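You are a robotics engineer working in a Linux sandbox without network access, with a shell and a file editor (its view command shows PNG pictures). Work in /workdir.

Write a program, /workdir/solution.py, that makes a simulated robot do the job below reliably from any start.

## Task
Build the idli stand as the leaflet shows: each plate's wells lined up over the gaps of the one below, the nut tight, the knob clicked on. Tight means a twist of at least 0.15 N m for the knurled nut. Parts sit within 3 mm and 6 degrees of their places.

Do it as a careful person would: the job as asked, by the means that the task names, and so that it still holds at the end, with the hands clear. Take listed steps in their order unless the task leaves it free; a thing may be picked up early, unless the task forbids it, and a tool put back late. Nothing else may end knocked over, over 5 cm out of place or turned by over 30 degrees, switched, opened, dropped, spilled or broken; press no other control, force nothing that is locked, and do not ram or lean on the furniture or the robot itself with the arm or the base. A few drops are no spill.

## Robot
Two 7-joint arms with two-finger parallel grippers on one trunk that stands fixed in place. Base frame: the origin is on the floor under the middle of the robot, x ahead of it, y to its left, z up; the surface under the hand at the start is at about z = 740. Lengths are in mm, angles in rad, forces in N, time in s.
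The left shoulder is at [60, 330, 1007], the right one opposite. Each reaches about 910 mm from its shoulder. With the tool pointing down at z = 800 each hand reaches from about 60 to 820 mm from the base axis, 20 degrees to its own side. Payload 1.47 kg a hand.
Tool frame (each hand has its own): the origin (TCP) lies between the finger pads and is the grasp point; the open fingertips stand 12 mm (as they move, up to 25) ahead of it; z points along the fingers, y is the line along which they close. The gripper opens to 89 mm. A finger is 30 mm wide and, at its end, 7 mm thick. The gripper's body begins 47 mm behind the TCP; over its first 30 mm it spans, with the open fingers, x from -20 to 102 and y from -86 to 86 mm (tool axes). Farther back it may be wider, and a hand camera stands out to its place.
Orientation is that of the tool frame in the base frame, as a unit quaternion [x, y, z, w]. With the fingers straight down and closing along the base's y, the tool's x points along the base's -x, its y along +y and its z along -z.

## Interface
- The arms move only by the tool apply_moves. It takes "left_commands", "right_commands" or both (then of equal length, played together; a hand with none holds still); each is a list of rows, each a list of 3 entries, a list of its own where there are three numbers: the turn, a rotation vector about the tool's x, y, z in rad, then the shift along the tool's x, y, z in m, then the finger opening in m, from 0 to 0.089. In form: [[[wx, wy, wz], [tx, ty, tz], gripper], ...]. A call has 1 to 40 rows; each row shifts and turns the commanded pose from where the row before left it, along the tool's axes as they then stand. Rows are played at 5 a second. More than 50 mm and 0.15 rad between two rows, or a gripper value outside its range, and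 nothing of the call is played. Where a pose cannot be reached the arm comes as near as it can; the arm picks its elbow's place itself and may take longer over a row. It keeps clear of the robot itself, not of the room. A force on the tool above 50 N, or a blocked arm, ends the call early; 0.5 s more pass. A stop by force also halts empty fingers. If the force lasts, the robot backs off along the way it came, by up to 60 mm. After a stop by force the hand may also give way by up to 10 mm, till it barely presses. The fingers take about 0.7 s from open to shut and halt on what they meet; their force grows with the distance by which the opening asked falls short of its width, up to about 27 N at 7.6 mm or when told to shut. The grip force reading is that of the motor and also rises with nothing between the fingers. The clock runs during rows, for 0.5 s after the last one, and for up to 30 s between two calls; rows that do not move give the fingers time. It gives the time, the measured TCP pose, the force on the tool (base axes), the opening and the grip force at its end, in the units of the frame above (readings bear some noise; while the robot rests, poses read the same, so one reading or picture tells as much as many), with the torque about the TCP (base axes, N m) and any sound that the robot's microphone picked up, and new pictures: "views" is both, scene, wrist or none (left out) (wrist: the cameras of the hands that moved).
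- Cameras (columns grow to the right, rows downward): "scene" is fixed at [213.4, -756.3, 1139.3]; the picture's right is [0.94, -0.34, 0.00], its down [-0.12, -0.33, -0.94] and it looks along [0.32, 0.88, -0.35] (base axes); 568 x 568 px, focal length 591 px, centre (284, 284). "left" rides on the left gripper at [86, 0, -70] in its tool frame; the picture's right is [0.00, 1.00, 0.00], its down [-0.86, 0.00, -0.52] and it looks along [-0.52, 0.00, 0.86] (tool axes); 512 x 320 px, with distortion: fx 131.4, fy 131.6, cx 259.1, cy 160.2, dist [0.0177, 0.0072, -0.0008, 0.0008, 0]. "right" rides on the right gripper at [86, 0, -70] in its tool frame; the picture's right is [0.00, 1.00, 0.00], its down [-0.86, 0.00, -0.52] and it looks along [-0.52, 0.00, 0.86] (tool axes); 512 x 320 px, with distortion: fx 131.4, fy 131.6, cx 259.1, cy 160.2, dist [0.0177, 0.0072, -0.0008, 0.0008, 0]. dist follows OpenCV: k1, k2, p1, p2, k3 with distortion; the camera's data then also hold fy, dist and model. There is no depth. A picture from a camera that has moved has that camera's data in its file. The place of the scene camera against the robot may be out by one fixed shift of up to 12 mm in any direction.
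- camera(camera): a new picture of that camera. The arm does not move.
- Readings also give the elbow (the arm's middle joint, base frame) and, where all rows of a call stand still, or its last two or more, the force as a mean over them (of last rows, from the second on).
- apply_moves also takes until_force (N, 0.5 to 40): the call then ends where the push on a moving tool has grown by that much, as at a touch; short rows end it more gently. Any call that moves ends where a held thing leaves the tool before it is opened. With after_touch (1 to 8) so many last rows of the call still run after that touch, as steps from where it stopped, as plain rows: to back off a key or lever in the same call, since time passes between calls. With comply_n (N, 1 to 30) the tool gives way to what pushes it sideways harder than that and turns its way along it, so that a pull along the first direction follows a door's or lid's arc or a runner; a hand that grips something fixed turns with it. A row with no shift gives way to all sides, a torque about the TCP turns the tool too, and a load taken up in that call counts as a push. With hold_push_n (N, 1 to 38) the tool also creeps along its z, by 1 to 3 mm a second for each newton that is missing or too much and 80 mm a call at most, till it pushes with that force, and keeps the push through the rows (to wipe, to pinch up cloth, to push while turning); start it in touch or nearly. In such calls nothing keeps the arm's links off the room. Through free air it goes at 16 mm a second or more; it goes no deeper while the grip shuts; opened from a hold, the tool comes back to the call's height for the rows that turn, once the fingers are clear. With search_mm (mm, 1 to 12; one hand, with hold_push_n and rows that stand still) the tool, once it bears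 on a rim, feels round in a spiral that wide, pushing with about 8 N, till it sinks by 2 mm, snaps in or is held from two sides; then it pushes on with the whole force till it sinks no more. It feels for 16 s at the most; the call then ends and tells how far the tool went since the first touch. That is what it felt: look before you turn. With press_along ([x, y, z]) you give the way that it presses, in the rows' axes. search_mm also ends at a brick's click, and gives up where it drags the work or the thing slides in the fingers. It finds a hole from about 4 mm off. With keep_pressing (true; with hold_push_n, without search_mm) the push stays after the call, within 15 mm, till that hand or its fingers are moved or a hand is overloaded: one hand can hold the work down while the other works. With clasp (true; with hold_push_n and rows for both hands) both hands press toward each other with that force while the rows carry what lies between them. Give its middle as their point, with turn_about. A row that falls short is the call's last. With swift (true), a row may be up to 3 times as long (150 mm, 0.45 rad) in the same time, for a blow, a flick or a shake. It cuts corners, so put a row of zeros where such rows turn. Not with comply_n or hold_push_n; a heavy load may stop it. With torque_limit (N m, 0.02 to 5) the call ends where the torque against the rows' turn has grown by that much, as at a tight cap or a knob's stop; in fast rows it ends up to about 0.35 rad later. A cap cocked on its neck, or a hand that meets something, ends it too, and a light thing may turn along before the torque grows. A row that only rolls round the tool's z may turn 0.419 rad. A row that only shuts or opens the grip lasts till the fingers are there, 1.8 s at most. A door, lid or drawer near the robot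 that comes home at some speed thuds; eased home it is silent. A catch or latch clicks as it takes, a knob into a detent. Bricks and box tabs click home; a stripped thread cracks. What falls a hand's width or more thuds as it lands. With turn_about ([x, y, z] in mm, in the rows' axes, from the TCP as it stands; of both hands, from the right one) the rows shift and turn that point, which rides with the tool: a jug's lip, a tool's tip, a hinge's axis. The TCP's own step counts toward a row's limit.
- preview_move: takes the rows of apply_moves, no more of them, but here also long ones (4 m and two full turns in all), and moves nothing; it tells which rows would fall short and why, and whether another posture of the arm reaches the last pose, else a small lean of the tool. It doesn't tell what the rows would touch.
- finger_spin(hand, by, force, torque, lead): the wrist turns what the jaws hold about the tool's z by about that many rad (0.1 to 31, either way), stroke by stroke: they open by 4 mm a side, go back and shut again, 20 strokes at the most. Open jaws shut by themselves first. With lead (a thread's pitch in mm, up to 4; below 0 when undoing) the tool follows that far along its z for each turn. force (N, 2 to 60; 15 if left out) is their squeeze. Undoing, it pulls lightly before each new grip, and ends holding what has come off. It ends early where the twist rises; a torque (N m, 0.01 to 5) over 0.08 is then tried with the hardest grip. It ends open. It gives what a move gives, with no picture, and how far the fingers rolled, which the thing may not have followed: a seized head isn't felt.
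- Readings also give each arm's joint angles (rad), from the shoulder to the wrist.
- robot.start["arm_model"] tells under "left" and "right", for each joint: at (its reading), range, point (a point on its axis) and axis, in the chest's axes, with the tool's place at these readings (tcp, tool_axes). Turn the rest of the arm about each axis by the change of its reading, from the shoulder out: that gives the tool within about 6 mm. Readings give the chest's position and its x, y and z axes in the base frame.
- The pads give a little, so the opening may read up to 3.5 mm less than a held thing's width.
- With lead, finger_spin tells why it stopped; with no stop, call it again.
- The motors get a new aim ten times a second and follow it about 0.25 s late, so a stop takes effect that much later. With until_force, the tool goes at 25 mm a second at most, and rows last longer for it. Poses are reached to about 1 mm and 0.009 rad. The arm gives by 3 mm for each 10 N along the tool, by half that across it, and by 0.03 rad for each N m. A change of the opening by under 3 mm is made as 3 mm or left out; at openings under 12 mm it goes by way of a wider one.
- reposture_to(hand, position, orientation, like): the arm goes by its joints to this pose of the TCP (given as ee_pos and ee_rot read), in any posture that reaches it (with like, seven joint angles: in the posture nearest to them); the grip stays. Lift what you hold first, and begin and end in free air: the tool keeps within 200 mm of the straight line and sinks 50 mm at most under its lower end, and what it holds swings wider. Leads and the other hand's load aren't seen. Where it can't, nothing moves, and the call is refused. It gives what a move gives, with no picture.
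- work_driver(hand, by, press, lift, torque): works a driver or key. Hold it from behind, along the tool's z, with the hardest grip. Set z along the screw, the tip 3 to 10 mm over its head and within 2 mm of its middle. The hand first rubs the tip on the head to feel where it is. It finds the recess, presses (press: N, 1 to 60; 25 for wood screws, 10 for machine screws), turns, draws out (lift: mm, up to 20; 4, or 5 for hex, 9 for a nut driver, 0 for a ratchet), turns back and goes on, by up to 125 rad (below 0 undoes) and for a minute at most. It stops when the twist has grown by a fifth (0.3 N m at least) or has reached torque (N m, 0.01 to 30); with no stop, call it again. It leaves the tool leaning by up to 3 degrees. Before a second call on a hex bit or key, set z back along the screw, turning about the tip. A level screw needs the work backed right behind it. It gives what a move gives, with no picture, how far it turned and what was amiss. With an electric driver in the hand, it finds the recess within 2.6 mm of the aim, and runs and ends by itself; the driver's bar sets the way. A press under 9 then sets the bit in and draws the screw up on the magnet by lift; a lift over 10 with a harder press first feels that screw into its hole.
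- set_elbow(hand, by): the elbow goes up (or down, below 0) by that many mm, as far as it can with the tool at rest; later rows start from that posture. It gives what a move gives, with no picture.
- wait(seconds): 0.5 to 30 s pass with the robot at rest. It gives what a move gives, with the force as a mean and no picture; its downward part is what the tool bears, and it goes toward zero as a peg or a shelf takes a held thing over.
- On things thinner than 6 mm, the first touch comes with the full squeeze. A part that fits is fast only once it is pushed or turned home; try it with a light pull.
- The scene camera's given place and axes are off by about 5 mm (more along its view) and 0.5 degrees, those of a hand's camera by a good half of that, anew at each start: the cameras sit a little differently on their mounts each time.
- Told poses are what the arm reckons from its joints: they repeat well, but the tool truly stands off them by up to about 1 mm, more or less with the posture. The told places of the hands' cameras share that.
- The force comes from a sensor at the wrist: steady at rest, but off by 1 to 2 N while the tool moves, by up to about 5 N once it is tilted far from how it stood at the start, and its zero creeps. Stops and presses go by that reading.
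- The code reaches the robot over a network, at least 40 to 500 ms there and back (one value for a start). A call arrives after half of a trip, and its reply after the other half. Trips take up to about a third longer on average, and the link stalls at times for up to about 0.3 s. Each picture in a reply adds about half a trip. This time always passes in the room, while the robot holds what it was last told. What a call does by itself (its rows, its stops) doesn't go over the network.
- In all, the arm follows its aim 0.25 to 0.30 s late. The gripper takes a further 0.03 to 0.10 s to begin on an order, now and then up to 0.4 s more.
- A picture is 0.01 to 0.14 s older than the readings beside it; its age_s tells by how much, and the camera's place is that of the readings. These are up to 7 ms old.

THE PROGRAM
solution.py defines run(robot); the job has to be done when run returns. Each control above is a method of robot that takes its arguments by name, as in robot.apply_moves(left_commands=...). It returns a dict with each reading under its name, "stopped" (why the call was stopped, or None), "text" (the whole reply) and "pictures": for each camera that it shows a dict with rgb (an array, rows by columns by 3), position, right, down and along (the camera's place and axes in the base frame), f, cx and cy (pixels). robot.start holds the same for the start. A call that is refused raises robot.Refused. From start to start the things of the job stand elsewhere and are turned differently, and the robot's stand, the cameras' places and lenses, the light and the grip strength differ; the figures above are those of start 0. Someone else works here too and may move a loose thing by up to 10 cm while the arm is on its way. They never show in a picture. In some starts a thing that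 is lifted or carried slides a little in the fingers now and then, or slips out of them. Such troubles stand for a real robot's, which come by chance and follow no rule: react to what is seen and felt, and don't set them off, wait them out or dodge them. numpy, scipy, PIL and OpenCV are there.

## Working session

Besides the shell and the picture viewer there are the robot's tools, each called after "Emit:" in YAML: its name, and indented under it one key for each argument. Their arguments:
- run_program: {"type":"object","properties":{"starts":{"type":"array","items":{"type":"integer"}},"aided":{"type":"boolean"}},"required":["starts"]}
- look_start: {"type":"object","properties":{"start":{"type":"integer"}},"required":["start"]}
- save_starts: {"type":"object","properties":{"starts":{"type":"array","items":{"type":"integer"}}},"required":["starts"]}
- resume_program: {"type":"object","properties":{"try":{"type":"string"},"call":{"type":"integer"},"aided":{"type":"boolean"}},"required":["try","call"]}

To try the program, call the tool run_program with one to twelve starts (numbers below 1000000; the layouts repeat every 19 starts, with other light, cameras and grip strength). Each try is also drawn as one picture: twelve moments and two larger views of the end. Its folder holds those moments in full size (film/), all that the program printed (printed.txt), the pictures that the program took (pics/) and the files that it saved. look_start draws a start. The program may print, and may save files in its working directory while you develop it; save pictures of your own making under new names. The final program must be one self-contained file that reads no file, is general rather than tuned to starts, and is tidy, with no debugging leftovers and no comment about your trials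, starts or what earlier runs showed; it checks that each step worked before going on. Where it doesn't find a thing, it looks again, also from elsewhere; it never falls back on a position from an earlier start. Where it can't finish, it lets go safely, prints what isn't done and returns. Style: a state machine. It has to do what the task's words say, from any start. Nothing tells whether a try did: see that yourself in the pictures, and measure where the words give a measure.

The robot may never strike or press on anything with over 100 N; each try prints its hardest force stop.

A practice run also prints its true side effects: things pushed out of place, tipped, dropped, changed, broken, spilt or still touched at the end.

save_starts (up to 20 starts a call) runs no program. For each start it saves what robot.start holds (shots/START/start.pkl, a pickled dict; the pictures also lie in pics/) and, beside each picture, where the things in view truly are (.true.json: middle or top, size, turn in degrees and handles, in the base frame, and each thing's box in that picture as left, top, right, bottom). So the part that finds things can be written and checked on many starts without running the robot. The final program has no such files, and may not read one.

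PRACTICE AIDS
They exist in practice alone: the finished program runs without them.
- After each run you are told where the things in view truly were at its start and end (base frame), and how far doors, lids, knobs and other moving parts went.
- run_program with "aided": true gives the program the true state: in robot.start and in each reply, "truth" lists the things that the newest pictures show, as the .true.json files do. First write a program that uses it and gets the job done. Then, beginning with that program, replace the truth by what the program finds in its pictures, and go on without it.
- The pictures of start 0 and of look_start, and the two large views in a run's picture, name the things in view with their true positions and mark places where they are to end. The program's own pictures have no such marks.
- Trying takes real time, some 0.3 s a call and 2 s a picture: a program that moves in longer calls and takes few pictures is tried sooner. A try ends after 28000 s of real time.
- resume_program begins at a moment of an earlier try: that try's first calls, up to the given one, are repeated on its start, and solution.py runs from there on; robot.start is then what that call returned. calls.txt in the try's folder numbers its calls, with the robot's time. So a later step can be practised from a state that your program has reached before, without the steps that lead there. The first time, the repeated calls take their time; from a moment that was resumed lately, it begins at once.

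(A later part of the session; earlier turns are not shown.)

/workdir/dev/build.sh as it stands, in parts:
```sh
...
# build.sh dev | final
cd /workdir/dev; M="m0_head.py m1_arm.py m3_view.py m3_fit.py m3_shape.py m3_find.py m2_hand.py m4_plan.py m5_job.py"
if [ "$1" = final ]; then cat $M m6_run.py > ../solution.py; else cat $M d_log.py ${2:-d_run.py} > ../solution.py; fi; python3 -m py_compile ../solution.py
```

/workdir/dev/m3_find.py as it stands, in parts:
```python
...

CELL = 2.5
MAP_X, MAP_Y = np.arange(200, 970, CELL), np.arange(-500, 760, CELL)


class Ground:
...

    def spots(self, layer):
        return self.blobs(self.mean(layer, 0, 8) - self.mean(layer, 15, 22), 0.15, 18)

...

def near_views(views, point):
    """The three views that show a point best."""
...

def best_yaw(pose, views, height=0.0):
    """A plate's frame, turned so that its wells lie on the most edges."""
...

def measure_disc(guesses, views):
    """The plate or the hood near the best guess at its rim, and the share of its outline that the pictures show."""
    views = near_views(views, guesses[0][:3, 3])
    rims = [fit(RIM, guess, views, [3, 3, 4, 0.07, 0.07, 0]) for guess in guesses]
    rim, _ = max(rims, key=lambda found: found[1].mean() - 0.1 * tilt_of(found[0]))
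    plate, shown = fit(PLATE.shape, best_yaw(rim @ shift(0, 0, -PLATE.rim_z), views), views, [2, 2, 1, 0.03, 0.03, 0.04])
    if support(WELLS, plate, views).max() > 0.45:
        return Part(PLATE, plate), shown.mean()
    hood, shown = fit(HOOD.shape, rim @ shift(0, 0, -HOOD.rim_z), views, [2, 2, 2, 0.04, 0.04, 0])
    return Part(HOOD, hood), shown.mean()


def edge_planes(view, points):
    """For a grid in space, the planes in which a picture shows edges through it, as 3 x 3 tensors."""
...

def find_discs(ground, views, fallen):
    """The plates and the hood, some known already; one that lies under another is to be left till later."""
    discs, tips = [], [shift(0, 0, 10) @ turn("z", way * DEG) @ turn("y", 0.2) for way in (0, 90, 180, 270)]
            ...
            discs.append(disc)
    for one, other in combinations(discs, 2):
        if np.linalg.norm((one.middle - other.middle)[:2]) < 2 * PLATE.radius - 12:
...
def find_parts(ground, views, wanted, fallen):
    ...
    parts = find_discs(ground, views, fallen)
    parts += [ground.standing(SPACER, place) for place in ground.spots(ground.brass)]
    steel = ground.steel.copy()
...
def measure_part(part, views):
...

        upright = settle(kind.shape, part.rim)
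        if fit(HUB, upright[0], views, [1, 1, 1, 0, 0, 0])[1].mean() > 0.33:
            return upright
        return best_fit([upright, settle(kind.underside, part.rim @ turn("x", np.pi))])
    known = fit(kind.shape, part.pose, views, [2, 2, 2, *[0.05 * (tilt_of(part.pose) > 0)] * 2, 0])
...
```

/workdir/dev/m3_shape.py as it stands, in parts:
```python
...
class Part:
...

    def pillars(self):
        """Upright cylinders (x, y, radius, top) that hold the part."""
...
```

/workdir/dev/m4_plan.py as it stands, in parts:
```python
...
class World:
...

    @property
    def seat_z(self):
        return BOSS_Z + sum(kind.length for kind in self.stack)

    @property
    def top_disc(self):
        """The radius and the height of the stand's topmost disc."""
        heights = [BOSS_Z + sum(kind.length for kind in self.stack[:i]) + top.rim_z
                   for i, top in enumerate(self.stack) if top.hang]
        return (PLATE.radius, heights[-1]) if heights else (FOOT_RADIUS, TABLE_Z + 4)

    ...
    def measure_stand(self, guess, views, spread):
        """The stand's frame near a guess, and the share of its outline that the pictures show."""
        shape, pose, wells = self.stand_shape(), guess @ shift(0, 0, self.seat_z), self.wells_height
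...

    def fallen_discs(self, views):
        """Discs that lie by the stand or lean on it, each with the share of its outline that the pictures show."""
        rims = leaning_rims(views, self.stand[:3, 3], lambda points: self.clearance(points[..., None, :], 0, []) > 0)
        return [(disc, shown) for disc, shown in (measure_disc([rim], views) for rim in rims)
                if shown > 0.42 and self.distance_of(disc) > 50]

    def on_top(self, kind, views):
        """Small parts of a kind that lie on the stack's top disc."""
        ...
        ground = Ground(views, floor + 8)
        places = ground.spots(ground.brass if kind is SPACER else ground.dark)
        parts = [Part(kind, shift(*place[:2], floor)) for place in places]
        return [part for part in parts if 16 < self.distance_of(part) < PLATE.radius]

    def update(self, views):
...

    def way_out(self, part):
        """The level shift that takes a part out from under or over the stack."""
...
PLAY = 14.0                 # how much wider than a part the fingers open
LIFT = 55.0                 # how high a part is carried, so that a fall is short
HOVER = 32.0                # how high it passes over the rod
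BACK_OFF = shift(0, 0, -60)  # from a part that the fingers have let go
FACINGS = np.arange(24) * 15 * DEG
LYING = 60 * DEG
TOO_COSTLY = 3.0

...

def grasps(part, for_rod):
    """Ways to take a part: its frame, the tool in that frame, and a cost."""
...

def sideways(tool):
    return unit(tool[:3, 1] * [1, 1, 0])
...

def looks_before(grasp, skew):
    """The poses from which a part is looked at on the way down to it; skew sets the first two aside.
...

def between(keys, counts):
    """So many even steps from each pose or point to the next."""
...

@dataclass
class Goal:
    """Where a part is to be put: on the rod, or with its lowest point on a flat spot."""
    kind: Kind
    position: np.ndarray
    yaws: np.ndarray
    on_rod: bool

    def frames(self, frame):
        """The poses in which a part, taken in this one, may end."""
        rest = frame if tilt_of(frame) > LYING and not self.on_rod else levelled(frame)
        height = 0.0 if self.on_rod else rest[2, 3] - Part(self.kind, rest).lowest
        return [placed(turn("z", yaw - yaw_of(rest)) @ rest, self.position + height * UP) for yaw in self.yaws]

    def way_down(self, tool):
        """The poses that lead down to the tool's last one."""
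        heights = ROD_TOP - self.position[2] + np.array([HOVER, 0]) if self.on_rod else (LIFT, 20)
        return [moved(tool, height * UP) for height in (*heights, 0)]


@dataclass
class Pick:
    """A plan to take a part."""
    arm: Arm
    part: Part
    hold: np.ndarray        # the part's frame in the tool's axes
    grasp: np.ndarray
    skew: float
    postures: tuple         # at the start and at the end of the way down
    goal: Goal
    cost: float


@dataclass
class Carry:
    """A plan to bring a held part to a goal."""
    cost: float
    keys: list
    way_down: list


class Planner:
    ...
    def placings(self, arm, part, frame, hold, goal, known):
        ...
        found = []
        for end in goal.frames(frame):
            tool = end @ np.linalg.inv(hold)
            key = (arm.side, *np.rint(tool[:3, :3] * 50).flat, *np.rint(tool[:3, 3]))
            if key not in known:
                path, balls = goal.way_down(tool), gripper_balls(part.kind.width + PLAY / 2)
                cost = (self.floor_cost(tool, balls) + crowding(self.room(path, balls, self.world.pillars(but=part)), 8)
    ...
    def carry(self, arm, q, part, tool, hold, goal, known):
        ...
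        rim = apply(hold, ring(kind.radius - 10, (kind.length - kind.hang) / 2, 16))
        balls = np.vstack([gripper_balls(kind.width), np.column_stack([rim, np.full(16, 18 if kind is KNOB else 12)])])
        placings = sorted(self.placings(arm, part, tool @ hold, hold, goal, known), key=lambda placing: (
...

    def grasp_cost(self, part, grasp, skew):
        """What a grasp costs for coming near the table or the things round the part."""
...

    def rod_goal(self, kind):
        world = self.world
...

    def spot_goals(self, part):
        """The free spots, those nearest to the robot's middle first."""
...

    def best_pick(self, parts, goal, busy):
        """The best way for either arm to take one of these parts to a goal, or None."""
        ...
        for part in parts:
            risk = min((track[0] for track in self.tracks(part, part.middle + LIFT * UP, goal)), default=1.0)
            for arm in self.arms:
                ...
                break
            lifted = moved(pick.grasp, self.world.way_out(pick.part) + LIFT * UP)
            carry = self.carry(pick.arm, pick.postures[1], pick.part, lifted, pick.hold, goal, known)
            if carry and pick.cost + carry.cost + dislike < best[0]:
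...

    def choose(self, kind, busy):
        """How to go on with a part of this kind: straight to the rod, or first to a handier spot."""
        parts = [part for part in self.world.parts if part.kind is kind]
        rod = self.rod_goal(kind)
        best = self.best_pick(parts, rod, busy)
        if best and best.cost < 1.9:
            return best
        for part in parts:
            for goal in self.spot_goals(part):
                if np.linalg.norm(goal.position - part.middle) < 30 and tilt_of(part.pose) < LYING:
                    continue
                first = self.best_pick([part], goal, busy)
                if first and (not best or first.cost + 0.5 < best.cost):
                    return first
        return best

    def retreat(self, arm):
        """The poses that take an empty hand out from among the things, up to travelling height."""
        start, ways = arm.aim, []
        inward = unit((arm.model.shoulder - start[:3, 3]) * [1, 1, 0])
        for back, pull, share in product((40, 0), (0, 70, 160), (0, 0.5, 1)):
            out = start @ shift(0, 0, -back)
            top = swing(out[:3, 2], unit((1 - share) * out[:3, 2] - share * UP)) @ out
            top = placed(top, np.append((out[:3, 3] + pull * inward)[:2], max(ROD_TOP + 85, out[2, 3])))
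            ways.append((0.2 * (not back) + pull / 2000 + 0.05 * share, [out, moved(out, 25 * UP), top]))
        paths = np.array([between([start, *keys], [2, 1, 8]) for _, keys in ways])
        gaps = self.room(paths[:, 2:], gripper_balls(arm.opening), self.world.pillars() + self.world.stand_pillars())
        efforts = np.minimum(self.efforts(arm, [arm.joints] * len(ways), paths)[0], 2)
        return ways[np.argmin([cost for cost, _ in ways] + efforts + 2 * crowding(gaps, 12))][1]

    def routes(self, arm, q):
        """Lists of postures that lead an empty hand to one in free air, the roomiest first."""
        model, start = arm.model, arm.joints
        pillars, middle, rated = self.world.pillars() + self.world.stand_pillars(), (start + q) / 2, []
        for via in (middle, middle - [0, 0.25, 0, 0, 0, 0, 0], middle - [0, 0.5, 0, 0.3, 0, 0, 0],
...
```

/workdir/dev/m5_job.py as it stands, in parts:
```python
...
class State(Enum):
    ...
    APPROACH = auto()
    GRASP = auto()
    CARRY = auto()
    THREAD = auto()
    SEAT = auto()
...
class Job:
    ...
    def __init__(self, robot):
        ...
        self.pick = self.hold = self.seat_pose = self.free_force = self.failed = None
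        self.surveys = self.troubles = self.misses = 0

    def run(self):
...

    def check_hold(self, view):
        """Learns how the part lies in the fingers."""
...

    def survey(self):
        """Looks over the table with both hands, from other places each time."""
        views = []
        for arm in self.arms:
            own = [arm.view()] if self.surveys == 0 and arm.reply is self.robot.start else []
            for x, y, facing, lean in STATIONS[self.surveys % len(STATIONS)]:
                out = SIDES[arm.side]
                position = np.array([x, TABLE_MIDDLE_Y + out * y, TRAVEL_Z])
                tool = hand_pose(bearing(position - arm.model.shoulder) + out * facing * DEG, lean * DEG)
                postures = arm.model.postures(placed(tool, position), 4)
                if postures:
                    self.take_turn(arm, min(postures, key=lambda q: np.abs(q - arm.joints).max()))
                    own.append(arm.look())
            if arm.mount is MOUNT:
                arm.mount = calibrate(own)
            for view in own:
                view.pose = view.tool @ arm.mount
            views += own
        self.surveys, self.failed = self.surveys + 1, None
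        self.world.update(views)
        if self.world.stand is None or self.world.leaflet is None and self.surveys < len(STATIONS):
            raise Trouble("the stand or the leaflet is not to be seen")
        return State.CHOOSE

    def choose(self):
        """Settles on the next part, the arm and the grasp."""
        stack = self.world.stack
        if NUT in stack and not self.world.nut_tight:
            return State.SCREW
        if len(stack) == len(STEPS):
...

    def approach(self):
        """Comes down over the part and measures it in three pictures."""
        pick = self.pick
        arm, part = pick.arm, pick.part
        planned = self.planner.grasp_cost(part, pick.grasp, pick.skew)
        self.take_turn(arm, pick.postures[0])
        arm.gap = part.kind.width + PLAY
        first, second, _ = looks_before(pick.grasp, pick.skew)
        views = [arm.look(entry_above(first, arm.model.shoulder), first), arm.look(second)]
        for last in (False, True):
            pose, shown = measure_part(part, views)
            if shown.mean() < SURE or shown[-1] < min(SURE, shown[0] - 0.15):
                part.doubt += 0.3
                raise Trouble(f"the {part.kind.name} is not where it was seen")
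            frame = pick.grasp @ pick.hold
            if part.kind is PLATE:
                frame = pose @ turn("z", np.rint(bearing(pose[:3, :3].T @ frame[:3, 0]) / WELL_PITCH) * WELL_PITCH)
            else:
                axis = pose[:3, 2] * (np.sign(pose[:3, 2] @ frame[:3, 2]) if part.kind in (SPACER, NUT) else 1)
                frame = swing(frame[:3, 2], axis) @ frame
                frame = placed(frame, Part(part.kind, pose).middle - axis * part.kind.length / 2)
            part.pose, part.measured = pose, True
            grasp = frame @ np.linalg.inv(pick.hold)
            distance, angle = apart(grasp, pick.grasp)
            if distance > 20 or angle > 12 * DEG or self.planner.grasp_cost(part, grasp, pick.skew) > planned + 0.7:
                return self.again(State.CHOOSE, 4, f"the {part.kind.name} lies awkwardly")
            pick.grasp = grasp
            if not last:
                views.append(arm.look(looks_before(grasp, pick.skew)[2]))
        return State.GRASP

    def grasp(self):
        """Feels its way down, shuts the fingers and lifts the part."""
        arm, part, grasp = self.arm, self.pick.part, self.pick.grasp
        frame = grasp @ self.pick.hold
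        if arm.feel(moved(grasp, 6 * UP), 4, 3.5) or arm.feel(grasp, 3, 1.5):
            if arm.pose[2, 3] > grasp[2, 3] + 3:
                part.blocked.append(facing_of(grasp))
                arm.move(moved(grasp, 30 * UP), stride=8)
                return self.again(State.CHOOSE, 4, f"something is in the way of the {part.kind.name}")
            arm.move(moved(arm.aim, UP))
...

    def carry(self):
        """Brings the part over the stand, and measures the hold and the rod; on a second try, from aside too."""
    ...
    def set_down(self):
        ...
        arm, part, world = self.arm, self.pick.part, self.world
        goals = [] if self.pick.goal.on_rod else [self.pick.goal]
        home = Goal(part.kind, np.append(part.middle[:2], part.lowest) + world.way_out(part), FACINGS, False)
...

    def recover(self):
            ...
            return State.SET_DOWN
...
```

```bash
cd /workdir/dev; cat > /tmp/e5.py <<'EOF'
import sys; sys.path.insert(0,'.')
from ed import *
f='m3_find.py'
between(f,'def near_views(views, point):','def best_yaw','''def near_views(views, point, count=3):
    """The views that show a point best."""
    def worth(view):
        pixels = view.project(point + ring(25, 0, 8))
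        return sample(view.open, pixels[None]).mean() / np.linalg.norm(view.eye - point) ** 2
    return sorted(views, key=worth)[-count:]


''')
between(f,'def measure_disc(guesses, views):','def edge_planes','''def measure_disc(guesses, views):
    """A disc near the best guess at its rim: the share of the rim and of the wells that show, and the disc
    taken as a plate and as the hood."""
    views, close = near_views(views, guesses[0][:3, 3], 5), near_views(views, guesses[0][:3, 3])
    rims = [fit(RIM, guess, close, [3, 3, 4, 0.07, 0.07, 0]) for guess in guesses]
    rim, _ = max(rims, key=lambda found: found[1].mean() - 0.1 * tilt_of(found[0]))
    plate, _ = fit(PLATE.shape, best_yaw(rim @ shift(0, 0, -PLATE.rim_z), close), close, [2, 2, 1, 0.03, 0.03, 0.04])
    hood, _ = fit(HOOD.shape, rim @ shift(0, 0, -HOOD.rim_z), close, [2, 2, 2, 0.04, 0.04, 0])
    return np.sort(support(RIM, rim, views))[1:].mean(), support(WELLS, plate, close).max(), Part(PLATE, plate), Part(HOOD, hood)


''')
between(f,'def find_discs(ground, views, fallen):','    for one, other in combinations(discs','''def find_discs(ground, views, wanted, fallen):
    """The plates and the hood, of those that lie flat and the fallen; one under another is to be left till later."""
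    tips = [shift(0, 0, 10) @ turn("z", way * DEG) @ turn("y", 0.2) for way in (0, 90, 180, 270)]
    flat = [measure_disc([shift(*place) @ guess for guess in [np.eye(4), shift(0, 0, -8)] + tips], views)
            for place in ground.discs(PLATE.radius)[:12]]
    best = []
    for shown, wells, plate, hood in sorted(flat + fallen, key=lambda found: -found[0]):
        if DEBUG: print('   ', plate.middle.round(), '%.0f %.2f %.2f' % (tilt_of(plate.pose) / DEG, shown, wells))
        if shown > 0.3 and all(np.linalg.norm(plate.middle - other.middle) > 45 for _, other, _ in best):
            plate.doubt = hood.doubt = 3 * max(0.0, 0.5 - shown)
            best.append((wells, plate, hood))
    best = sorted(best[:sum(kind.hang > 0 for kind in wanted)], key=lambda found: found[0])
    discs = [hood if n == 0 and (wells < 0.45 or PLATE not in wanted) else plate for n, (wells, plate, hood) in enumerate(best)]
''')
sub(f,'find_discs(ground, views, fallen)\n','find_discs(ground, views, wanted, fallen)\n')
sub(f,'''        upright = settle(kind.shape, part.rim)
''','''        upright = settle(kind.shape, part.rim)
        if kind is PLATE and not part.measured:
            upright = best_fit([upright, settle(kind.shape, Part(kind, best_yaw(upright[0], views)).rim)])
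''')
sub(f,'CELL = 2.5\n','CELL = 2.5\nDEBUG = 0\n')
f='m4_plan.py'
between(f,'    def fallen_discs(self, views):','    def on_top','''    def fallen_discs(self, views):
        """Measurements of discs that lie by the stand or lean on it."""
        rims = leaning_rims(views, self.stand[:3, 3], lambda points: self.clearance(points[..., None, :], 0, []) > 0)
        return [found for found in (measure_disc([rim], views) for rim in rims) if self.distance_of(found[-1]) > 50]

''')
sub(f,'if 16 < self.distance_of(part) < PLATE.radius]','if 16 < self.distance_of(part) < PLATE.radius + 5]')
EOF
python3 /tmp/e5.py; cat > t_tmp.py <<'EOF'
import t_lib
from t_rims import *
t_lib.DEBUG=1
for c in [(21,104,153),(21,106,411),(21,107,386),(21,103,343)]:
    w,V,T=case(*c); print(c,[(t['name'][-5:],t['centre'],t['tilt']) for t in T if KN[t['name']].hang and np.hypot(*(t['centre'][:2]-w.stand[:2,3]))>6]); w.update(V)
w,V,T=case(21,95,129); w.stand=w.find_stand(V); g=Ground(V,w.top_disc[1]+6); s=g.mean(g.brass,0,8)-g.mean(g.brass,15,22); print(g.at(s,[[507,117]]),g.at(g.brass,[[507,117]]))
mont([zoom(v,[],np.array([507,117,779.]),40,3) for v in V],4,'/tmp/m.png',scale=0.8)
EOF
sed -i '/^exec(open(.x_rims/d' t_rims.py; python3 t_tmp.py
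```

```text
(21, 104, 153) [('plate', [393.0, 411.0, 759.0], 0), ('plate', [547.0, 325.0, 759.0], 0), ('plate', [373.0, 29.0, 767.0], 19), ('plate', [386.0, -286.0, 759.0], 0), (' hood', [542.0, -205.0, 759.0], 0)]
    [548. 326. 759.] 1 0.79 0.91
    [393. 412. 761.] 2 0.76 0.92
    [ 540. -206.  754.] 0 0.76 0.16
    [ 384. -286.  763.] 1 0.70 0.92
    [371.  28. 768.] 21 0.67 0.82
    [371.  28. 767.] 21 0.65 0.85
    [593. 257. 799.] 54 0.49 0.79
    [379.  76. 801.] 56 0.44 0.49
    [471. 122. 800.] 50 0.44 0.84
    [613. 196. 802.] 52 0.42 0.89
    [382. 134. 805.] 60 0.37 0.89
    [ 198. -188.  746.] 5 0.18 0.25
(21, 106, 411) [('plate', [543.0, 461.0, 759.0], 0), ('plate', [616.0, 223.0, 788.0], 32), (' hood', [687.0, -165.0, 759.0], 0)]
    [ 686. -165.  753.] 1 0.75 0.10
    [542. 461. 762.] 2 0.67 0.87
    [615. 225. 789.] 33 0.66 0.51
    [615. 225. 789.] 33 0.65 0.51
    [615. 225. 789.] 33 0.65 0.51
    [615. 224. 789.] 32 0.64 0.51
    [615. 224. 789.] 32 0.62 0.51
    [616. 222. 785.] 30 0.58 0.44
    [609. 177. 803.] 37 0.39 0.45
(21, 107, 386) [('plate', [591.0, 215.0, 785.0], 29), (' hood', [547.0, -155.0, 759.0], 0)]
    [ 546. -155.  752.] 1 0.79 0.12
    [591. 216. 787.] 29 0.69 0.68
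    [591. 216. 787.] 29 0.68 0.68
    [589. 212. 775.] 24 0.57 0.46
    [634.  75. 807.] 63 0.53 0.87
    [634. 100. 812.] 67 0.51 0.88
    [591. 217. 788.] 29 0.46 0.67
    [384.  50. 801.] 48 0.38 0.22
(21, 103, 343) [('plate', [671.0, 189.0, 791.0], 35), ('plate', [590.0, -10.0, 774.0], 160), (' hood', [647.0, -155.0, 759.0], 0)]
    [ 647. -155.  753.] 0 0.79 0.17
    [590. -11. 777.] 20 0.73 0.89
    [590. -11. 777.] 20 0.70 0.91
    [590. -11. 777.] 20 0.70 0.90
    [672. 191. 791.] 35 0.64 0.63
    [669. 181. 771.] 20 0.46 0.41
    [595. -22. 784.] 29 0.45 0.47
    [601. -46. 803.] 48 0.37 0.58
    [597. -38. 803.] 57 0.35 0.48
[0.14] [0.31]
```

View /tmp/m.png

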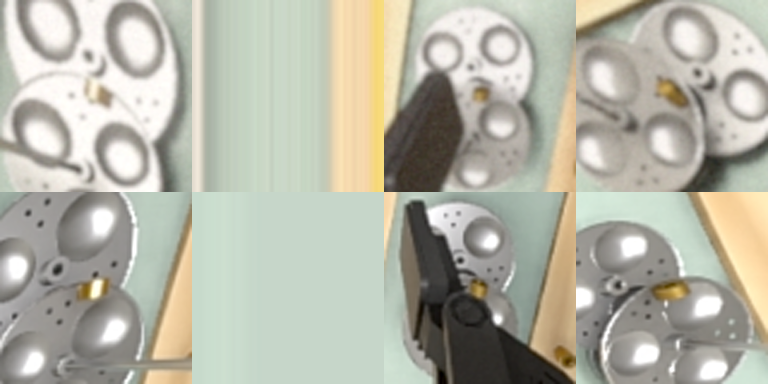

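```bash
cd /workdir/dev; cat > /tmp/e6.py <<'EOF'
import sys; sys.path.insert(0,'.')
from ed import *
f='m3_find.py'
sub(f,'CELL = 2.5\nDEBUG = 0\n','CELL = 2.5\n')
between(f,'        if DEBUG:','        if shown > 0.3 and all','')
sub(f,'plate.doubt = hood.doubt = 3 * max(0.0, 0.5 - shown)','plate.doubt = hood.doubt = 3 * max(0.0, 0.58 - shown)')
sub(f,'''    def spots(self, layer):
        return self.blobs(self.mean(layer, 0, 8) - self.mean(layer, 15, 22), 0.15, 18)''','''    def spots(self, layer, least):
        return self.blobs(self.mean(layer, 0, 8) - self.mean(layer, 15, 22), least, 18)''')
sub(f,'ground.spots(ground.brass)]','ground.spots(ground.brass, 0.15)]')
f='m3_shape.py'
sub(f,'''    @property
    def overturned(self):
        return self.pose[2, 2] < 0
''','''    @property
    def lying(self):
        """Whether it is a small part on its side."""
        return not self.kind.hang and tilt_of(self.pose) > 60 * DEG

    @property
    def overturned(self):
        """Whether it is a disc with its hub down."""
        return self.kind.hang > 0 and self.pose[2, 2] < 0
''')
f='m4_plan.py'
sub(f,'''        places = ground.spots(ground.brass if kind is SPACER else ground.dark)
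        parts = [Part(kind, shift(*place[:2], floor)) for place in places]
        return [part for part in parts if 16 < self.distance_of(part) < PLATE.radius + 5]
''','''        places = ground.spots(ground.brass, 0.06) if kind is SPACER else ground.spots(ground.dark, 0.2)
        parts = [Part(kind, shift(*place[:2], floor)) for place in places]
        return [part for part in parts if 16 < self.distance_of(part) < PLATE.radius + 3][:1]
''')
sub(f,'''    def way_out(self, part):''','''    def is_stray(self, part):
        """Whether a part lies on the stack or close by it."""
        return self.distance_of(part) < PLATE.radius + part.kind.radius + 12

    def way_out(self, part):''')
sub(f,'LYING = 60 * DEG\n','')
sub(f,'LIFT = 55.0                 # how high a part is carried, so that a fall is short\n','RIM_WIDTH = 6.0             # what they allow for the rim of a disc\n')
between(f,'def grasps(part, for_rod):','def sideways(tool)','''def grasps(part, for_rod, cramped):
    """Ways to take a part from above: its frame, the tool in that frame, and a cost."""
    kind = part.kind
    styles = [(37, 23, 0, 0.0)]
    if not kind.hang and tilt_of(part.pose) > 30 * DEG:
        styles += [(lean, depth, 2.5, 0.2 + abs(lean - 37) / 80 + 0.2 * (depth < 5))
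                   for lean in (30, 37, 45, 53) + (() if for_rod else (70, 90))
                   for depth in (kind.radius - 2, 15) + (4,) * cramped]
    elif not for_rod:
        styles += [(0, 15, 0, 0.1), (-37, 1, 0, 0.0), (-50, 1, 0, 0.1), (-58, 1, 0, 0.3)]
        if cramped:
            styles += [(lean, depth, lift, 0.04 * lift + 0.2 * (depth < 10)) for lean, depth, lift in
                       product((0, 15, 26), (5, 15), (0,) if kind.hang else (0, 3, 5.5))]
    elif not kind.hang:
        styles += [(37, 23, 2, 0.1)]
    poses = [] if part.overturned else [part.pose]
    if part.lying and kind is not KNOB:
        poses.append(part.pose @ about_middle(kind, turn("x", np.pi)))
    for pose in poses:
        downhill = bearing(-pose[2, :3])
        for facing, (lean, depth, lift, cost) in product(FACINGS[:1] if part.lying else FACINGS, styles):
            tool = fingers(kind, lean * DEG, depth, lift)
            if kind is PLATE:
                yield pose, turn("z", facing) @ tool, cost
            else:
                yield pose @ turn("z", downhill + facing), tool, cost


def at_rim(kind, slope, depth, play):
    """The tool in the frame of a disc's rim, sloping down to it, the lower finger so deep under it."""
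    opening = RIM_WIDTH + PLAY
    return (shift(-kind.radius, 0, -1) @ turn("y", np.pi / 2 + slope) @ turn("z", np.pi / 2)
            @ shift(0, opening / 2 - play, depth - finger_reach(opening)))


def pinches(part):
    """Ways to take a disc by its rim, a plate between its wells: its frame, the tool in that frame, and a cost."""
    styles = ((15, 14, 5, 0.0), (35, 14, 2.5, 0.1), (35, 9, 1, 0.25), (35, 5, 0, 0.45))
    for facing, (slope, depth, play, cost), roll in product(FACINGS, styles, (0, np.pi)):
        off = abs(wrap(facing, WELL_PITCH)) * (part.kind is PLATE)
        if off < 35 * DEG:
            tool = part.rim @ turn("z", facing) @ at_rim(part.kind, slope * DEG, depth, play) @ turn("z", roll)
            yield part.pose, np.linalg.inv(part.pose) @ tool, cost + 0.3 * (off > 20 * DEG)


''')
between(f,'def looks_before(grasp, skew):','def between(keys','''def looks_before(ready, skew):
    """The poses from which a part is looked at on the way down to it; skew sets the first two aside.

    Where the camera is over the fingers, the hand also stands back, to see past them."""
    back = -100 * ready[:3, 2] * [1, 1, 0] * (ready[2, 0] > 0.1)
    return [moved(ready, (skew + across) * sideways(ready) + back + 72 * UP) for across in (40, -40)] + [
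        moved(ready, 22 * UP)]


''')
between(f,'@dataclass\nclass Goal:','@dataclass\nclass Pick:','''@dataclass
class Goal:
    """Where a part is to be put, on the rod or with its lowest point on a flat spot, and how it is held for that."""
    kind: Kind
    position: np.ndarray
    yaws: np.ndarray
    on_rod: bool

    lift = 55.0             # how high the part is carried; no higher, so that a fall is short

    @property
    def width(self):
        return self.kind.width

    def grasps(self, part, cramped):
        return grasps(part, self.on_rod, cramped)

    def ready(self, grasp, hold):
        """The pose from which the fingers go straight to the grasp."""
        return moved(grasp, 8 * ((grasp @ hold)[:3, 2] if self.kind.hang else UP))

    def settled(self, hold):
        """A hold after the fingers have shut and squared the part between them."""
        return placed(swing(hold[:3, 2], unit(hold[:3, 2] * [1, 0, 1])) @ hold, hold[:3, 3] * [1, 0, 1])

    def tools(self, frame, hold):
        """The poses in which the tool may end with a part that was taken in this frame."""
        rest = frame if Part(self.kind, frame).lying and not self.on_rod else levelled(frame)
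        height = 0.0 if self.on_rod else rest[2, 3] - Part(self.kind, rest).lowest
        return [placed(turn("z", yaw - yaw_of(rest)) @ rest, self.position + height * UP) @ np.linalg.inv(hold)
                for yaw in self.yaws]

    def way_down(self, tool):
        """The poses that lead down to the tool's last one."""
        heights = ROD_TOP - self.position[2] + np.array([HOVER, 0]) if self.on_rod else (self.lift, self.lift - 35)
        return [moved(tool, height * UP) for height in (*heights, 0)]


class RimGoal(Goal):
    """A flat spot for a disc that is taken by its rim, and laid there with its hub up."""
    lift = 135.0
    width = RIM_WIDTH

    def grasps(self, part, cramped):
        return pinches(part)

    def ready(self, grasp, hold):
        normal = (grasp @ hold)[:3, 2]
        return moved(grasp, 22 * unit(np.cross(normal, np.cross(normal, grasp[:3, 2]))))

    def settled(self, hold):
        rim = hold @ shift(0, 0, self.kind.rim_z)
        outward = self.kind.radius * unit(np.cross(rim[:3, 2], np.cross(rim[:3, 2], UP)))
        flat = swing(rim[:3, 2], np.sign(rim[:3, 2] * [0, 1, 0]))
        return shift(*(rim[:3, 3] + outward) * [1, 0, 1]) @ flat @ shift(*-rim[:3, 3] - outward) @ hold

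    def tools(self, frame, hold):
        tool = at_rim(self.kind, 35 * DEG, 5, 0) @ turn("z", np.pi * (hold[1, 2] < 0))
        return shift(*self.position + 12 * UP) @ turn("z", self.yaws) @ tool


''')
sub(f,'''    cost: float


@dataclass
class Carry''','''    cost: float

    @property
    def by_rim(self):
        return isinstance(self.goal, RimGoal)


@dataclass
class Carry''')
sub(f,'''        for end in goal.frames(frame):
            tool = end @ np.linalg.inv(hold)
''','''        for tool in goal.tools(frame, hold):
''')
sub(f,'gripper_balls(part.kind.width + PLAY / 2)','gripper_balls(goal.width + PLAY / 2)')
sub(f,'balls = np.vstack([gripper_balls(kind.width), np','balls = np.vstack([gripper_balls(goal.width), np')
between(f,'    def grasp_cost(self, part, grasp, skew):','    def rod_goal','''    def grasp_cost(self, part, goal, grasp, hold, skew):
        """What a grasp costs for coming near the table or the things round the part."""
        balls, loose = gripper_balls(goal.width + PLAY), self.world.pillars(but=part)
        cost = sum(0.7 * (np.cos(facing_of(grasp) - facing) ** 2 > 0.7) for facing in part.blocked)
        if not part.kind.hang and 0 < tilt_of(part.pose) < 30 * DEG and not self.world.is_stray(part):
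            loose.append((*(part.middle - 14 * unit(part.pose[:3, 2] * [1, 1, 0]))[:2], 7, part.lowest + 9))
        ready = goal.ready(grasp, hold)
        path = looks_before(ready, skew) + [ready, grasp]
        spare = np.clip(self.world.distance_of(part) - PLATE.radius - part.kind.radius - 15, 2, 20)
        return (cost + self.floor_cost(np.array(path[-2:]), balls) + crowding(self.room(path, balls, loose), 5)
                + crowding(self.room(path, balls, self.world.stand_pillars()), spare))

    def picks(self, arm, part, goal, known):
        """The better ways for this arm to take a part, each with a guess at the cost of placing it."""
        found, bound = [], TOO_COSTLY
        for frame, tool, style in goal.grasps(part, self.world.distance_of(part) < part.kind.radius + 110):
            grasp, hold = frame @ tool, np.linalg.inv(tool)
            cost, skew = min((style + self.grasp_cost(part, goal, grasp, hold, skew) + abs(skew) / 400, skew)
                             for skew in (0, 40, -40))
            if cost > bound:
                continue
            looks = looks_before(goal.ready(grasp, hold), skew)
            for effort, *postures in self.postures(arm, [entry_above(looks[0], arm.model.shoulder), *looks, grasp]):
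                guess = min((crowded + more + 0.15 * np.abs(first - postures[1]).max()
                             for _, crowded, ways in self.placings(arm, part, frame, hold, goal, known)
                             for more, first, _ in ways), default=np.inf)
                if cost + effort + guess < bound:
                    found.append((guess, Pick(arm, part, hold, grasp, skew, postures, goal, cost + effort)))
                    bound = min(bound, cost + effort + guess + 0.5)
        return found

''')
between(f,'    def spot_goals(self, part):','    def best_pick','''    def home_goal(self, part, sort):
        """The place where a part lies or lay, moved clear of the stack."""
        place = part.middle + self.world.way_out(part)
        floor = self.world.ground.at(self.world.ground.floor, place + ring(0.7 * part.kind.radius, 0, 8)).max()
        return sort(part.kind, np.append(place[:2], floor), FACINGS, False)

    def spot_goals(self, part, sort):
        """The free spots, those nearest to the robot's middle first, and last the part's own."""
        goals = [sort(part.kind, spot, FACINGS, False) for spot in sorted(self.world.spots, key=lambda spot: np.hypot(*spot[:2]))]
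        things = [(x, y, radius, np.inf) for x, y, radius, _ in self.world.pillars(but=part) + self.world.stand_pillars()]
        return [goal for goal in goals + [self.home_goal(part, sort)]
                if self.world.clearance(goal.position[None], max(part.kind.radius + 2, 40), things) > -6]

''')
sub(f,'self.tracks(part, part.middle + LIFT * UP, goal)','self.tracks(part, part.middle + goal.lift * UP, goal)')
sub(f,'''            lifted = moved(pick.grasp, self.world.way_out(pick.part) + LIFT * UP)
            carry = self.carry(pick.arm, pick.postures[1], pick.part, lifted, pick.hold, goal, known)''','''            lifted = moved(pick.grasp, self.world.way_out(pick.part) + goal.lift * UP)
            carry = self.carry(pick.arm, pick.postures[1], pick.part, lifted, goal.settled(pick.hold), goal, known)''')
between(f,'    def choose(self, kind, busy):','    def retreat','''    def choose(self, kind, busy):
        """How to go on with a part of this kind; one that has fallen by the stand is taken first."""
        parts = [part for part in self.world.parts if part.kind is kind]
        strays = [part for part in parts if self.world.is_stray(part) and part.doubt < 1]
        return self.choose_among(strays, busy) or self.choose_among([part for part in parts if part not in strays], busy)

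    def choose_among(self, parts, busy):
        """The way to take one of some parts: straight to the rod, or first to a handier spot."""
        best = self.best_pick(parts, self.rod_goal(parts[0].kind), busy) if parts else None
        if best and best.cost < 1.9:
            return best
        for sort, part in product((Goal, RimGoal), sorted(parts, key=lambda part: part.doubt)):
            if sort is RimGoal and (best or not part.kind.hang):
                break
            for goal in self.spot_goals(part, sort):
                if np.linalg.norm(goal.position - part.middle) > 30 or part.lying or part.overturned:
                    first = self.best_pick([part], goal, busy)
                    if first and (not best or first.cost + 0.5 < best.cost):
                        return first
        return best

    def lookout(self, arm, view, direction):
        """The posture in which a camera on one side of the stand sees most of what lies round it, or None."""
        stand = self.world.stand[:3, 3]
        eye, round_it = stand + 150 * heading(direction) + 1070 * UP, stand + np.vstack([ring(far, 780, 12) for far in (50, 130)])
        tools = [placed(hand_pose(facing, lean * DEG) @ MOUNT, eye) @ np.linalg.inv(MOUNT)
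                 for facing, lean in product(FACINGS[::2], (-15, 5, 25, 40))]
        shares = [sample(view.open, view.project(apply(view.tool @ np.linalg.inv(tool), round_it))[None]).mean() for tool in tools]
        options = [(0.3 * arm.model.strain(q) + 0.03 * np.abs(q - arm.joints).max() - share, q)
                   for tool, share in zip(tools, shares) if share > 0.6 and self.room([tool], gripper_balls(89), []) > 30
                   for q in arm.model.postures(tool, 2)]
        return min(options, key=lambda option: option[0], default=(0, None))[1]

''')
f='m5_job.py'
sub(f,'    GRASP = auto()\n','    GRASP = auto()\n    PINCH = auto()\n')
between(f,'    def survey(self):','    def choose(self):','''    def survey(self):
        """Looks over the table with both hands, from other places each time, and round the stand if that is known."""
        views, first = [], self.world.ground is None
        for arm in self.arms:
            own, out = [arm.view()] if first and arm.reply is self.robot.start else [], SIDES[arm.side]
            for x, y, facing, lean in STATIONS[self.surveys % len(STATIONS)]:
                position = np.array([x, TABLE_MIDDLE_Y + out * y, TRAVEL_Z])
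                tool = hand_pose(bearing(position - arm.model.shoulder) + out * facing * DEG, lean * DEG)
                postures = arm.model.postures(placed(tool, position), 4)
                if postures:
                    self.take_turn(arm, min(postures, key=lambda q: np.abs(q - arm.joints).max()))
                    own.append(arm.look())
            for direction in (145, 100, 55) if own and self.world.stand is not None else ():
                q = self.planner.lookout(arm, own[-1], out * direction * DEG)
                if q is not None:
                    self.take_turn(arm, q)
                    own.append(arm.look())
            if arm.mount is MOUNT:
                arm.mount = calibrate(own)
            for view in own:
                view.pose = view.tool @ arm.mount
            views += own
        self.surveys, self.failed = self.surveys + 1, None
        self.world.update(views)
        if self.world.stand is None or self.world.leaflet is None and not self.world.stack and self.surveys < len(STATIONS):
            raise Trouble("the stand or the leaflet is not to be seen")
        return State.CHOOSE

''')
between(f,'    def approach(self):','    def carry(self):','''    def approach(self):
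        """Comes down over the part and measures it in three pictures."""
        pick = self.pick
        arm, part, goal = pick.arm, pick.part, pick.goal
        planned = self.planner.grasp_cost(part, goal, pick.grasp, pick.hold, pick.skew)
        self.take_turn(arm, pick.postures[0])
        arm.gap = goal.width + PLAY
        first, second, _ = looks_before(goal.ready(pick.grasp, pick.hold), pick.skew)
        views = [arm.look(entry_above(first, arm.model.shoulder), first), arm.look(second)]
        for last in (False, True):
            pose, shown = measure_part(part, views)
            if shown.mean() < SURE or shown[-1] < min(SURE, shown[0] - 0.15):
                part.doubt += 0.3
                raise Trouble(f"the {part.kind.name} is not where it was seen")
            part.pose, part.measured = pose, True
            grasp = part.frame_like(pick.grasp @ pick.hold) @ np.linalg.inv(pick.hold)
            distance, angle = apart(grasp, pick.grasp)
            if (distance > 20 or angle > 12 * DEG
                    or self.planner.grasp_cost(part, goal, grasp, pick.hold, pick.skew) > planned + 0.7):
                return self.again(State.CHOOSE, 5, f"the {part.kind.name} lies awkwardly")
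            pick.grasp = grasp
            if not last:
                views.append(arm.look(looks_before(goal.ready(grasp, pick.hold), pick.skew)[2]))
        return State.PINCH if pick.by_rim else State.GRASP

    def grasp(self):
        """Feels its way down, shuts the fingers and lifts the part."""
        arm, pick = self.arm, self.pick
        if arm.feel(pick.goal.ready(pick.grasp, pick.hold), 4, 3.5) or arm.feel(pick.grasp, 3, 1.5):
            if apart(arm.pose, pick.grasp)[0] > 3.3:
                return self.give_way()
            arm.move(moved(arm.aim, UP))
        arm.take(self.kind)
        self.check_hold(self.lift())
        return State.CARRY if pick.goal.on_rod else State.SET_DOWN

    def pinch(self):
        """Slides the lower finger under the rim of a disc, shuts the fingers and lifts it."""
        arm, pick = self.arm, self.pick
        ready = pick.goal.ready(pick.grasp, pick.hold)
        arm.feel(moved(ready, -2 * UP), 1.5, 1.0)
        if arm.pose[2, 3] < ready[2, 3] + 3:
            arm.feel(moved(arm.aim, 1.15 * (pick.grasp - ready)[:3, 3] + 0.4 * UP), 4, 1.5)
        if apart(arm.pose, pick.grasp)[0] > 7:
            return self.give_way()
        arm.grip(0)
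        view = self.lift()
        if fit(RIM, Part(self.kind, self.held).rim, [view], [4, 4, 2, 0.08, 0.08, 0])[1][0] < SURE:
            raise Trouble(f"the fingers missed the {self.kind.name}")
        arm.load = replace(self.kind, width=arm.opening)
        return State.SET_DOWN

''')
sub(f,'''    def check_hold(self, view):''','''    def give_way(self):
        """Backs out of a grasp that something has blocked, to try another."""
        pick = self.pick
        pick.part.blocked.append(facing_of(pick.grasp))
        ready = pick.goal.ready(pick.grasp, pick.hold)
        self.arm.move(moved(ready, max(self.arm.pose[2, 3] - ready[2, 3], 0) * UP), moved(ready, 25 * UP), stride=8)
        return self.again(State.CHOOSE, 5, f"something is in the way of the {self.kind.name}")

    def lift(self):
        """Lifts the part in the shut fingers, out from the stack if it lay there; gives a view of it."""
        arm, pick, part, world = self.arm, self.pick, self.pick.part, self.world
        self.hold = pick.goal.settled(np.linalg.inv(arm.pose) @ pick.grasp @ pick.hold)
        world.parts.remove(part)
        if part.kind.hang and tilt_of(part.pose) < 2.5 * DEG and not world.is_stray(part):
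            world.spots.append(np.append(part.middle[:2], part.lowest))
        start, out = arm.aim, world.way_out(part)
        first = 14 if part.lowest > BOSS_Z - 8 else 4
        arm.move(moved(start, first * UP), moved(start, out + (first + 6) * UP), stride=4)
        self.misses = 0
        return arm.look(moved(start, out + pick.goal.lift * UP), stride=15)

    def check_hold(self, view):''')
between(f,'        goals = [] if self.pick.goal.on_rod else [self.pick.goal]','    def recover(self):','''        goal, planner = self.pick.goal, self.planner
        way = self.bring_over([goal] * (not goal.on_rod) + planner.spot_goals(part, type(goal))
                              + [planner.home_goal(part, type(goal))])
        arm.move(*way[:-1], stride=20)
        if self.pick.by_rim:
            arm.load = None
            arm.feel(way[-1], 8, 4)
        else:
            arm.feel(moved(way[-1], -12 * UP), 2.5, 1.5)
            world.parts.append(Part(part.kind, self.held, measured=True))
        self.let_go()
        return State.SURVEY if self.failed or self.pick.by_rim else State.CHOOSE

''')
sub(f,'if self.failed in (State.APPROACH, State.GRASP) and self.hold is None:','if self.failed in (State.APPROACH, State.GRASP, State.PINCH) and self.hold is None:')
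sub(f,'self.arm.grip(min(max(self.arm.opening, self.kind.width) + PLAY, 89))','self.arm.grip(min(max(self.arm.opening, self.pick.goal.width) + PLAY, 89))')
sub(f,'''        self.troubles = self.misses = 0
        if shown < SURE - 0.1:''','''        self.troubles = self.misses = self.surveys = 0
        if shown < SURE - 0.1:''')
sub('m3_shape.py','''    def pillars(self):''','''    def frame_like(self, other):
        """Of the frames that the part's symmetry allows, the one nearest to another."""
        if self.kind is PLATE:
            return self.pose @ turn("z", np.rint(bearing(self.pose[:3, :3].T @ other[:3, 0]) / WELL_PITCH) * WELL_PITCH)
        axis = self.pose[:3, 2] * (np.sign(self.pose[:3, 2] @ other[:3, 2]) if self.kind in (SPACER, NUT) else 1)
        return placed(swing(other[:3, 2], axis) @ other, self.middle - axis * self.kind.length / 2)

    def pillars(self):''')
s=open('t_plan.py').read().replace('+LIFT*UP','+p.goal.lift*UP').replace('+LIFT+5','+55+5'); open('t_plan.py','w').write(s)
EOF
python3 /tmp/e6.py; grep -n "LIFT\|LYING" m*.py; cat > t_choose.py <<'EOF'
# t_choose.py run start call ... : what would be planned after this survey
from t_rims import *
def show(p):
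    if not p: return 'NONE'
    z=p.grasp[:3,2]; return '%s %s %s %s tilt %.0f cost %.2f tool z %s y %s skew %d -> %s'%(p.arm.side,p.part.kind.name,'RIM' if p.by_rim else 'rod' if p.goal.on_rod else 'spot',p.part.middle.round(),tilt_of(p.part.pose)/DEG,p.cost,z.round(1),p.grasp[:3,1].round(1),p.skew,p.goal.position.round())
if __name__=='__main__':
  a=list(map(int,sys.argv[2:]))
  for st,c in zip(a[::2],a[1::2]):
    run=int(sys.argv[1]); L=loadrun(run,st); M=L[0]['mounts']; i,j=[s for s in surveys(L) if s[0]>=c][0]; job=world_at(L,i); w=job.world
    V=[mkview(e,s,M[s]) for e in L[i+1:j] for s in e.get('pictures',{}) if s!='scene']; T=truth_of(L[i+1:j]); w.update(V); k=STEPS[len(w.stack)]
    for p in w.parts:
        t=min(T,key=lambda t:np.linalg.norm(t['centre']-p.middle))
        if p.kind.hang and t['tilt']>90: p.pose=p.rim@turn('x',np.pi)@shift(0,0,-p.kind.rim_z)
        if p.kind is k and not k.hang and w.distance_of(p)<130:
            p.pose,sh=measure_part(p,near_views(V,p.middle)); p.pose=moved(p.pose,t['centre']-p.middle)
    w.parts=[p for p in w.parts if p.kind is not k or w.distance_of(p)<130 or p.overturned or setattr(p,'kind',replace(k))]
    t0=time.time(); p=job.planner.choose(k,job.arm); print(st,c,'seat',w.seat_z,['r%.0f'%w.distance_of(x) for x in w.parts if x.kind is k],show(p),'%.0fs'%(time.time()-t0),flush=True)
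EOF
export OMP_NUM_THREADS=1; (python3 t_choose.py 21 99 98 100 306 103 161 103 343 104 153 105 228 106 411 107 386 112 312 > /tmp/a.txt 2>&1 & python3 t_choose.py 21 95 129 99 304 99 514 100 185 101 81 102 394 103 235 104 231 106 223 107 305 108 64 > /tmp/b.txt 2>&1; python3 t_choose.py 20 78 364 >> /tmp/b.txt 2>&1; wait); cat /tmp/a.txt /tmp/b.txt | cut -c1-200
```

```text
Traceback (most recent call last):
  File "/workdir/dev/t_choose.py", line 17, in <module>
    t0=time.time(); p=job.planner.choose(k,job.arm); print(st,c,'seat',w.seat_z,['r%.0f'%w.distance_of(x) for x in w.parts if x.kind is k],show(p),'%.0fs'%(time.time()-t0),flush=True)
                      ~~~~~~~~~~~~~~~~~~^^^^^^^^^^^
  File "m4_plan.py", line 513, in choose
    return self.choose_among(strays, busy) or self.choose_among([part for part in parts if part not in strays], busy)
           ~~~~~~~~~~~~~~~~~^^^^^^^^^^^^^^
  File "m4_plan.py", line 517, in choose_among
    best = self.best_pick(parts, self.rod_goal(parts[0].kind), busy) if parts else None
           ~~~~~~~~~~~~~~^^^^^^^^^^^^^^^^^^^^^^^^^^^^^^^^^^^^^^^^^^^
  File "m4_plan.py", line 499, in best_pick
    for guess, pick in self.picks(arm, part, goal, known)]
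                       ~~~~~~~~~~^^^^^^^^^^^^^^^^^^^^^^^^
  File "m4_plan.py", line 456, in picks
    cost, skew = min((style + self.grasp_cost(part, goal, grasp, hold, skew) + abs(skew) / 400, skew)
                 ~~~^^^^^^^^^^^^^^^^^^^^^^^^^^^^^^^^^^^^^^^^^^^^^^^^^^^^^^^^^^^^^^^^^^^^^^^^^^^^^^^^^
  File "m4_plan.py", line 456, in <genexpr>
    cost, skew = min((style + self.grasp_cost(part, goal, grasp, hold, skew) + abs(skew) / 400, skew)
                              ~~~~~~~~~~~~~~~^^^^^^^^^^^^^^^^^^^^^^^^^^^^^^^
  File "m4_plan.py", line 448, in grasp_cost
    return (cost + self.floor_cost(np.array(path[-2:]), balls) + crowding(self.room(path, balls, loose), 5)
                   ~~~~~~~~~~~~~~~^^^^^^^^^^^^^^^^^^^^^^^^^^^^
  File "m4_plan.py", line 351, in floor_cost
    under = points[:, 2] - balls[:, 3] - self.world.ground.at(self.world.ground.floor, points)
            ~~~~~~~~~~~~~^~~~~~~~~~~~~
ValueError: operands could not be broadcast together with shapes (2,3) (31,) 
Traceback (most recent call last):
  File "/workdir/dev/t_choose.py", line 17, in <module>
    t0=time.time(); p=job.planner.choose(k,job.arm); print(st,c,'seat',w.seat_z,['r%.0f'%w.distance_of(x) for x in w.parts if x.kind is k],show(p),'%.0fs'%(time.time()-t0),flush=True)
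                      ~~~~~~~~~~~~~~~~~~^^^^^^^^^^^
  File "m4_plan.py", line 513, in choose
    return self.choose_among(strays, busy) or self.choose_among([part for part in parts if part not in strays], busy)
           ~~~~~~~~~~~~~~~~~^^^^^^^^^^^^^^
  File "m4_plan.py", line 517, in choose_among
    best = self.best_pick(parts, self.rod_goal(parts[0].kind), busy) if parts else None
           ~~~~~~~~~~~~~~^^^^^^^^^^^^^^^^^^^^^^^^^^^^^^^^^^^^^^^^^^^
  File "m4_plan.py", line 499, in best_pick
    for guess, pick in self.picks(arm, part, goal, known)]
                       ~~~~~~~~~~^^^^^^^^^^^^^^^^^^^^^^^^
  File "m4_plan.py", line 454, in picks
    for frame, tool, style in goal.grasps(part, self.world.distance_of(part) < part.kind.radius + 110):
                              ~~~~~~~~~~~^^^^^^^^^^^^^^^^^^^^^^^^^^^^^^^^^^^^^^^^^^^^^^^^^^^^^^^^^^^^^
  File "m4_plan.py", line 189, in grasps
    for depth in (kind.radius - 2, 15) + (4,) * cramped]
                                         ~~~~~^~~~~~~~~
TypeError: can't multiply sequence by non-int of type 'numpy.bool'
Traceback (most recent call last):
  File "/workdir/dev/t_choose.py", line 17, in <module>
    t0=time.time(); p=job.planner.choose(k,job.arm); print(st,c,'seat',w.seat_z,['r%.0f'%w.distance_of(x) for x in w.parts if x.kind is k],show(p),'%.0fs'%(time.time()-t0),flush=True)
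                      ~~~~~~~~~~~~~~~~~~^^^^^^^^^^^
  File "m4_plan.py", line 513, in choose
    return self.choose_among(strays, busy) or self.choose_among([part for part in parts if part not in strays], busy)
                                              ~~~~~~~~~~~~~~~~~^^^^^^^^^^^^^^^^^^^^^^^^^^^^^^^^^^^^^^^^^^^^^^^^^^^^^^
  File "m4_plan.py", line 525, in choose_among
    first = self.best_pick([part], goal, busy)
  File "m4_plan.py", line 499, in best_pick
    for guess, pick in self.picks(arm, part, goal, known)]
                       ~~~~~~~~~~^^^^^^^^^^^^^^^^^^^^^^^^
  File "m4_plan.py", line 456, in picks
    cost, skew = min((style + self.grasp_cost(part, goal, grasp, hold, skew) + abs(skew) / 400, skew)
                 ~~~^^^^^^^^^^^^^^^^^^^^^^^^^^^^^^^^^^^^^^^^^^^^^^^^^^^^^^^^^^^^^^^^^^^^^^^^^^^^^^^^^
  File "m4_plan.py", line 456, in <genexpr>
    cost, skew = min((style + self.grasp_cost(part, goal, grasp, hold, skew) + abs(skew) / 400, skew)
                              ~~~~~~~~~~~~~~~^^^^^^^^^^^^^^^^^^^^^^^^^^^^^^^
  File "m4_plan.py", line 448, in grasp_cost
    return (cost + self.floor_cost(np.array(path[-2:]), balls) + crowding(self.room(path, balls, loose), 5)
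                   ~~~~~~~~~~~~~~~^^^^^^^^^^^^^^^^^^^^^^^^^^^^
  File "m4_plan.py", line 351, in floor_cost
    under = points[:, 2] - balls[:, 3] - self.world.ground.at(self.world.ground.floor, points)
            ~~~~~~~~~~~~~^~~~~~~~~~~~~
ValueError: operands could not be broadcast together with shapes (2,3) (31,) 
```

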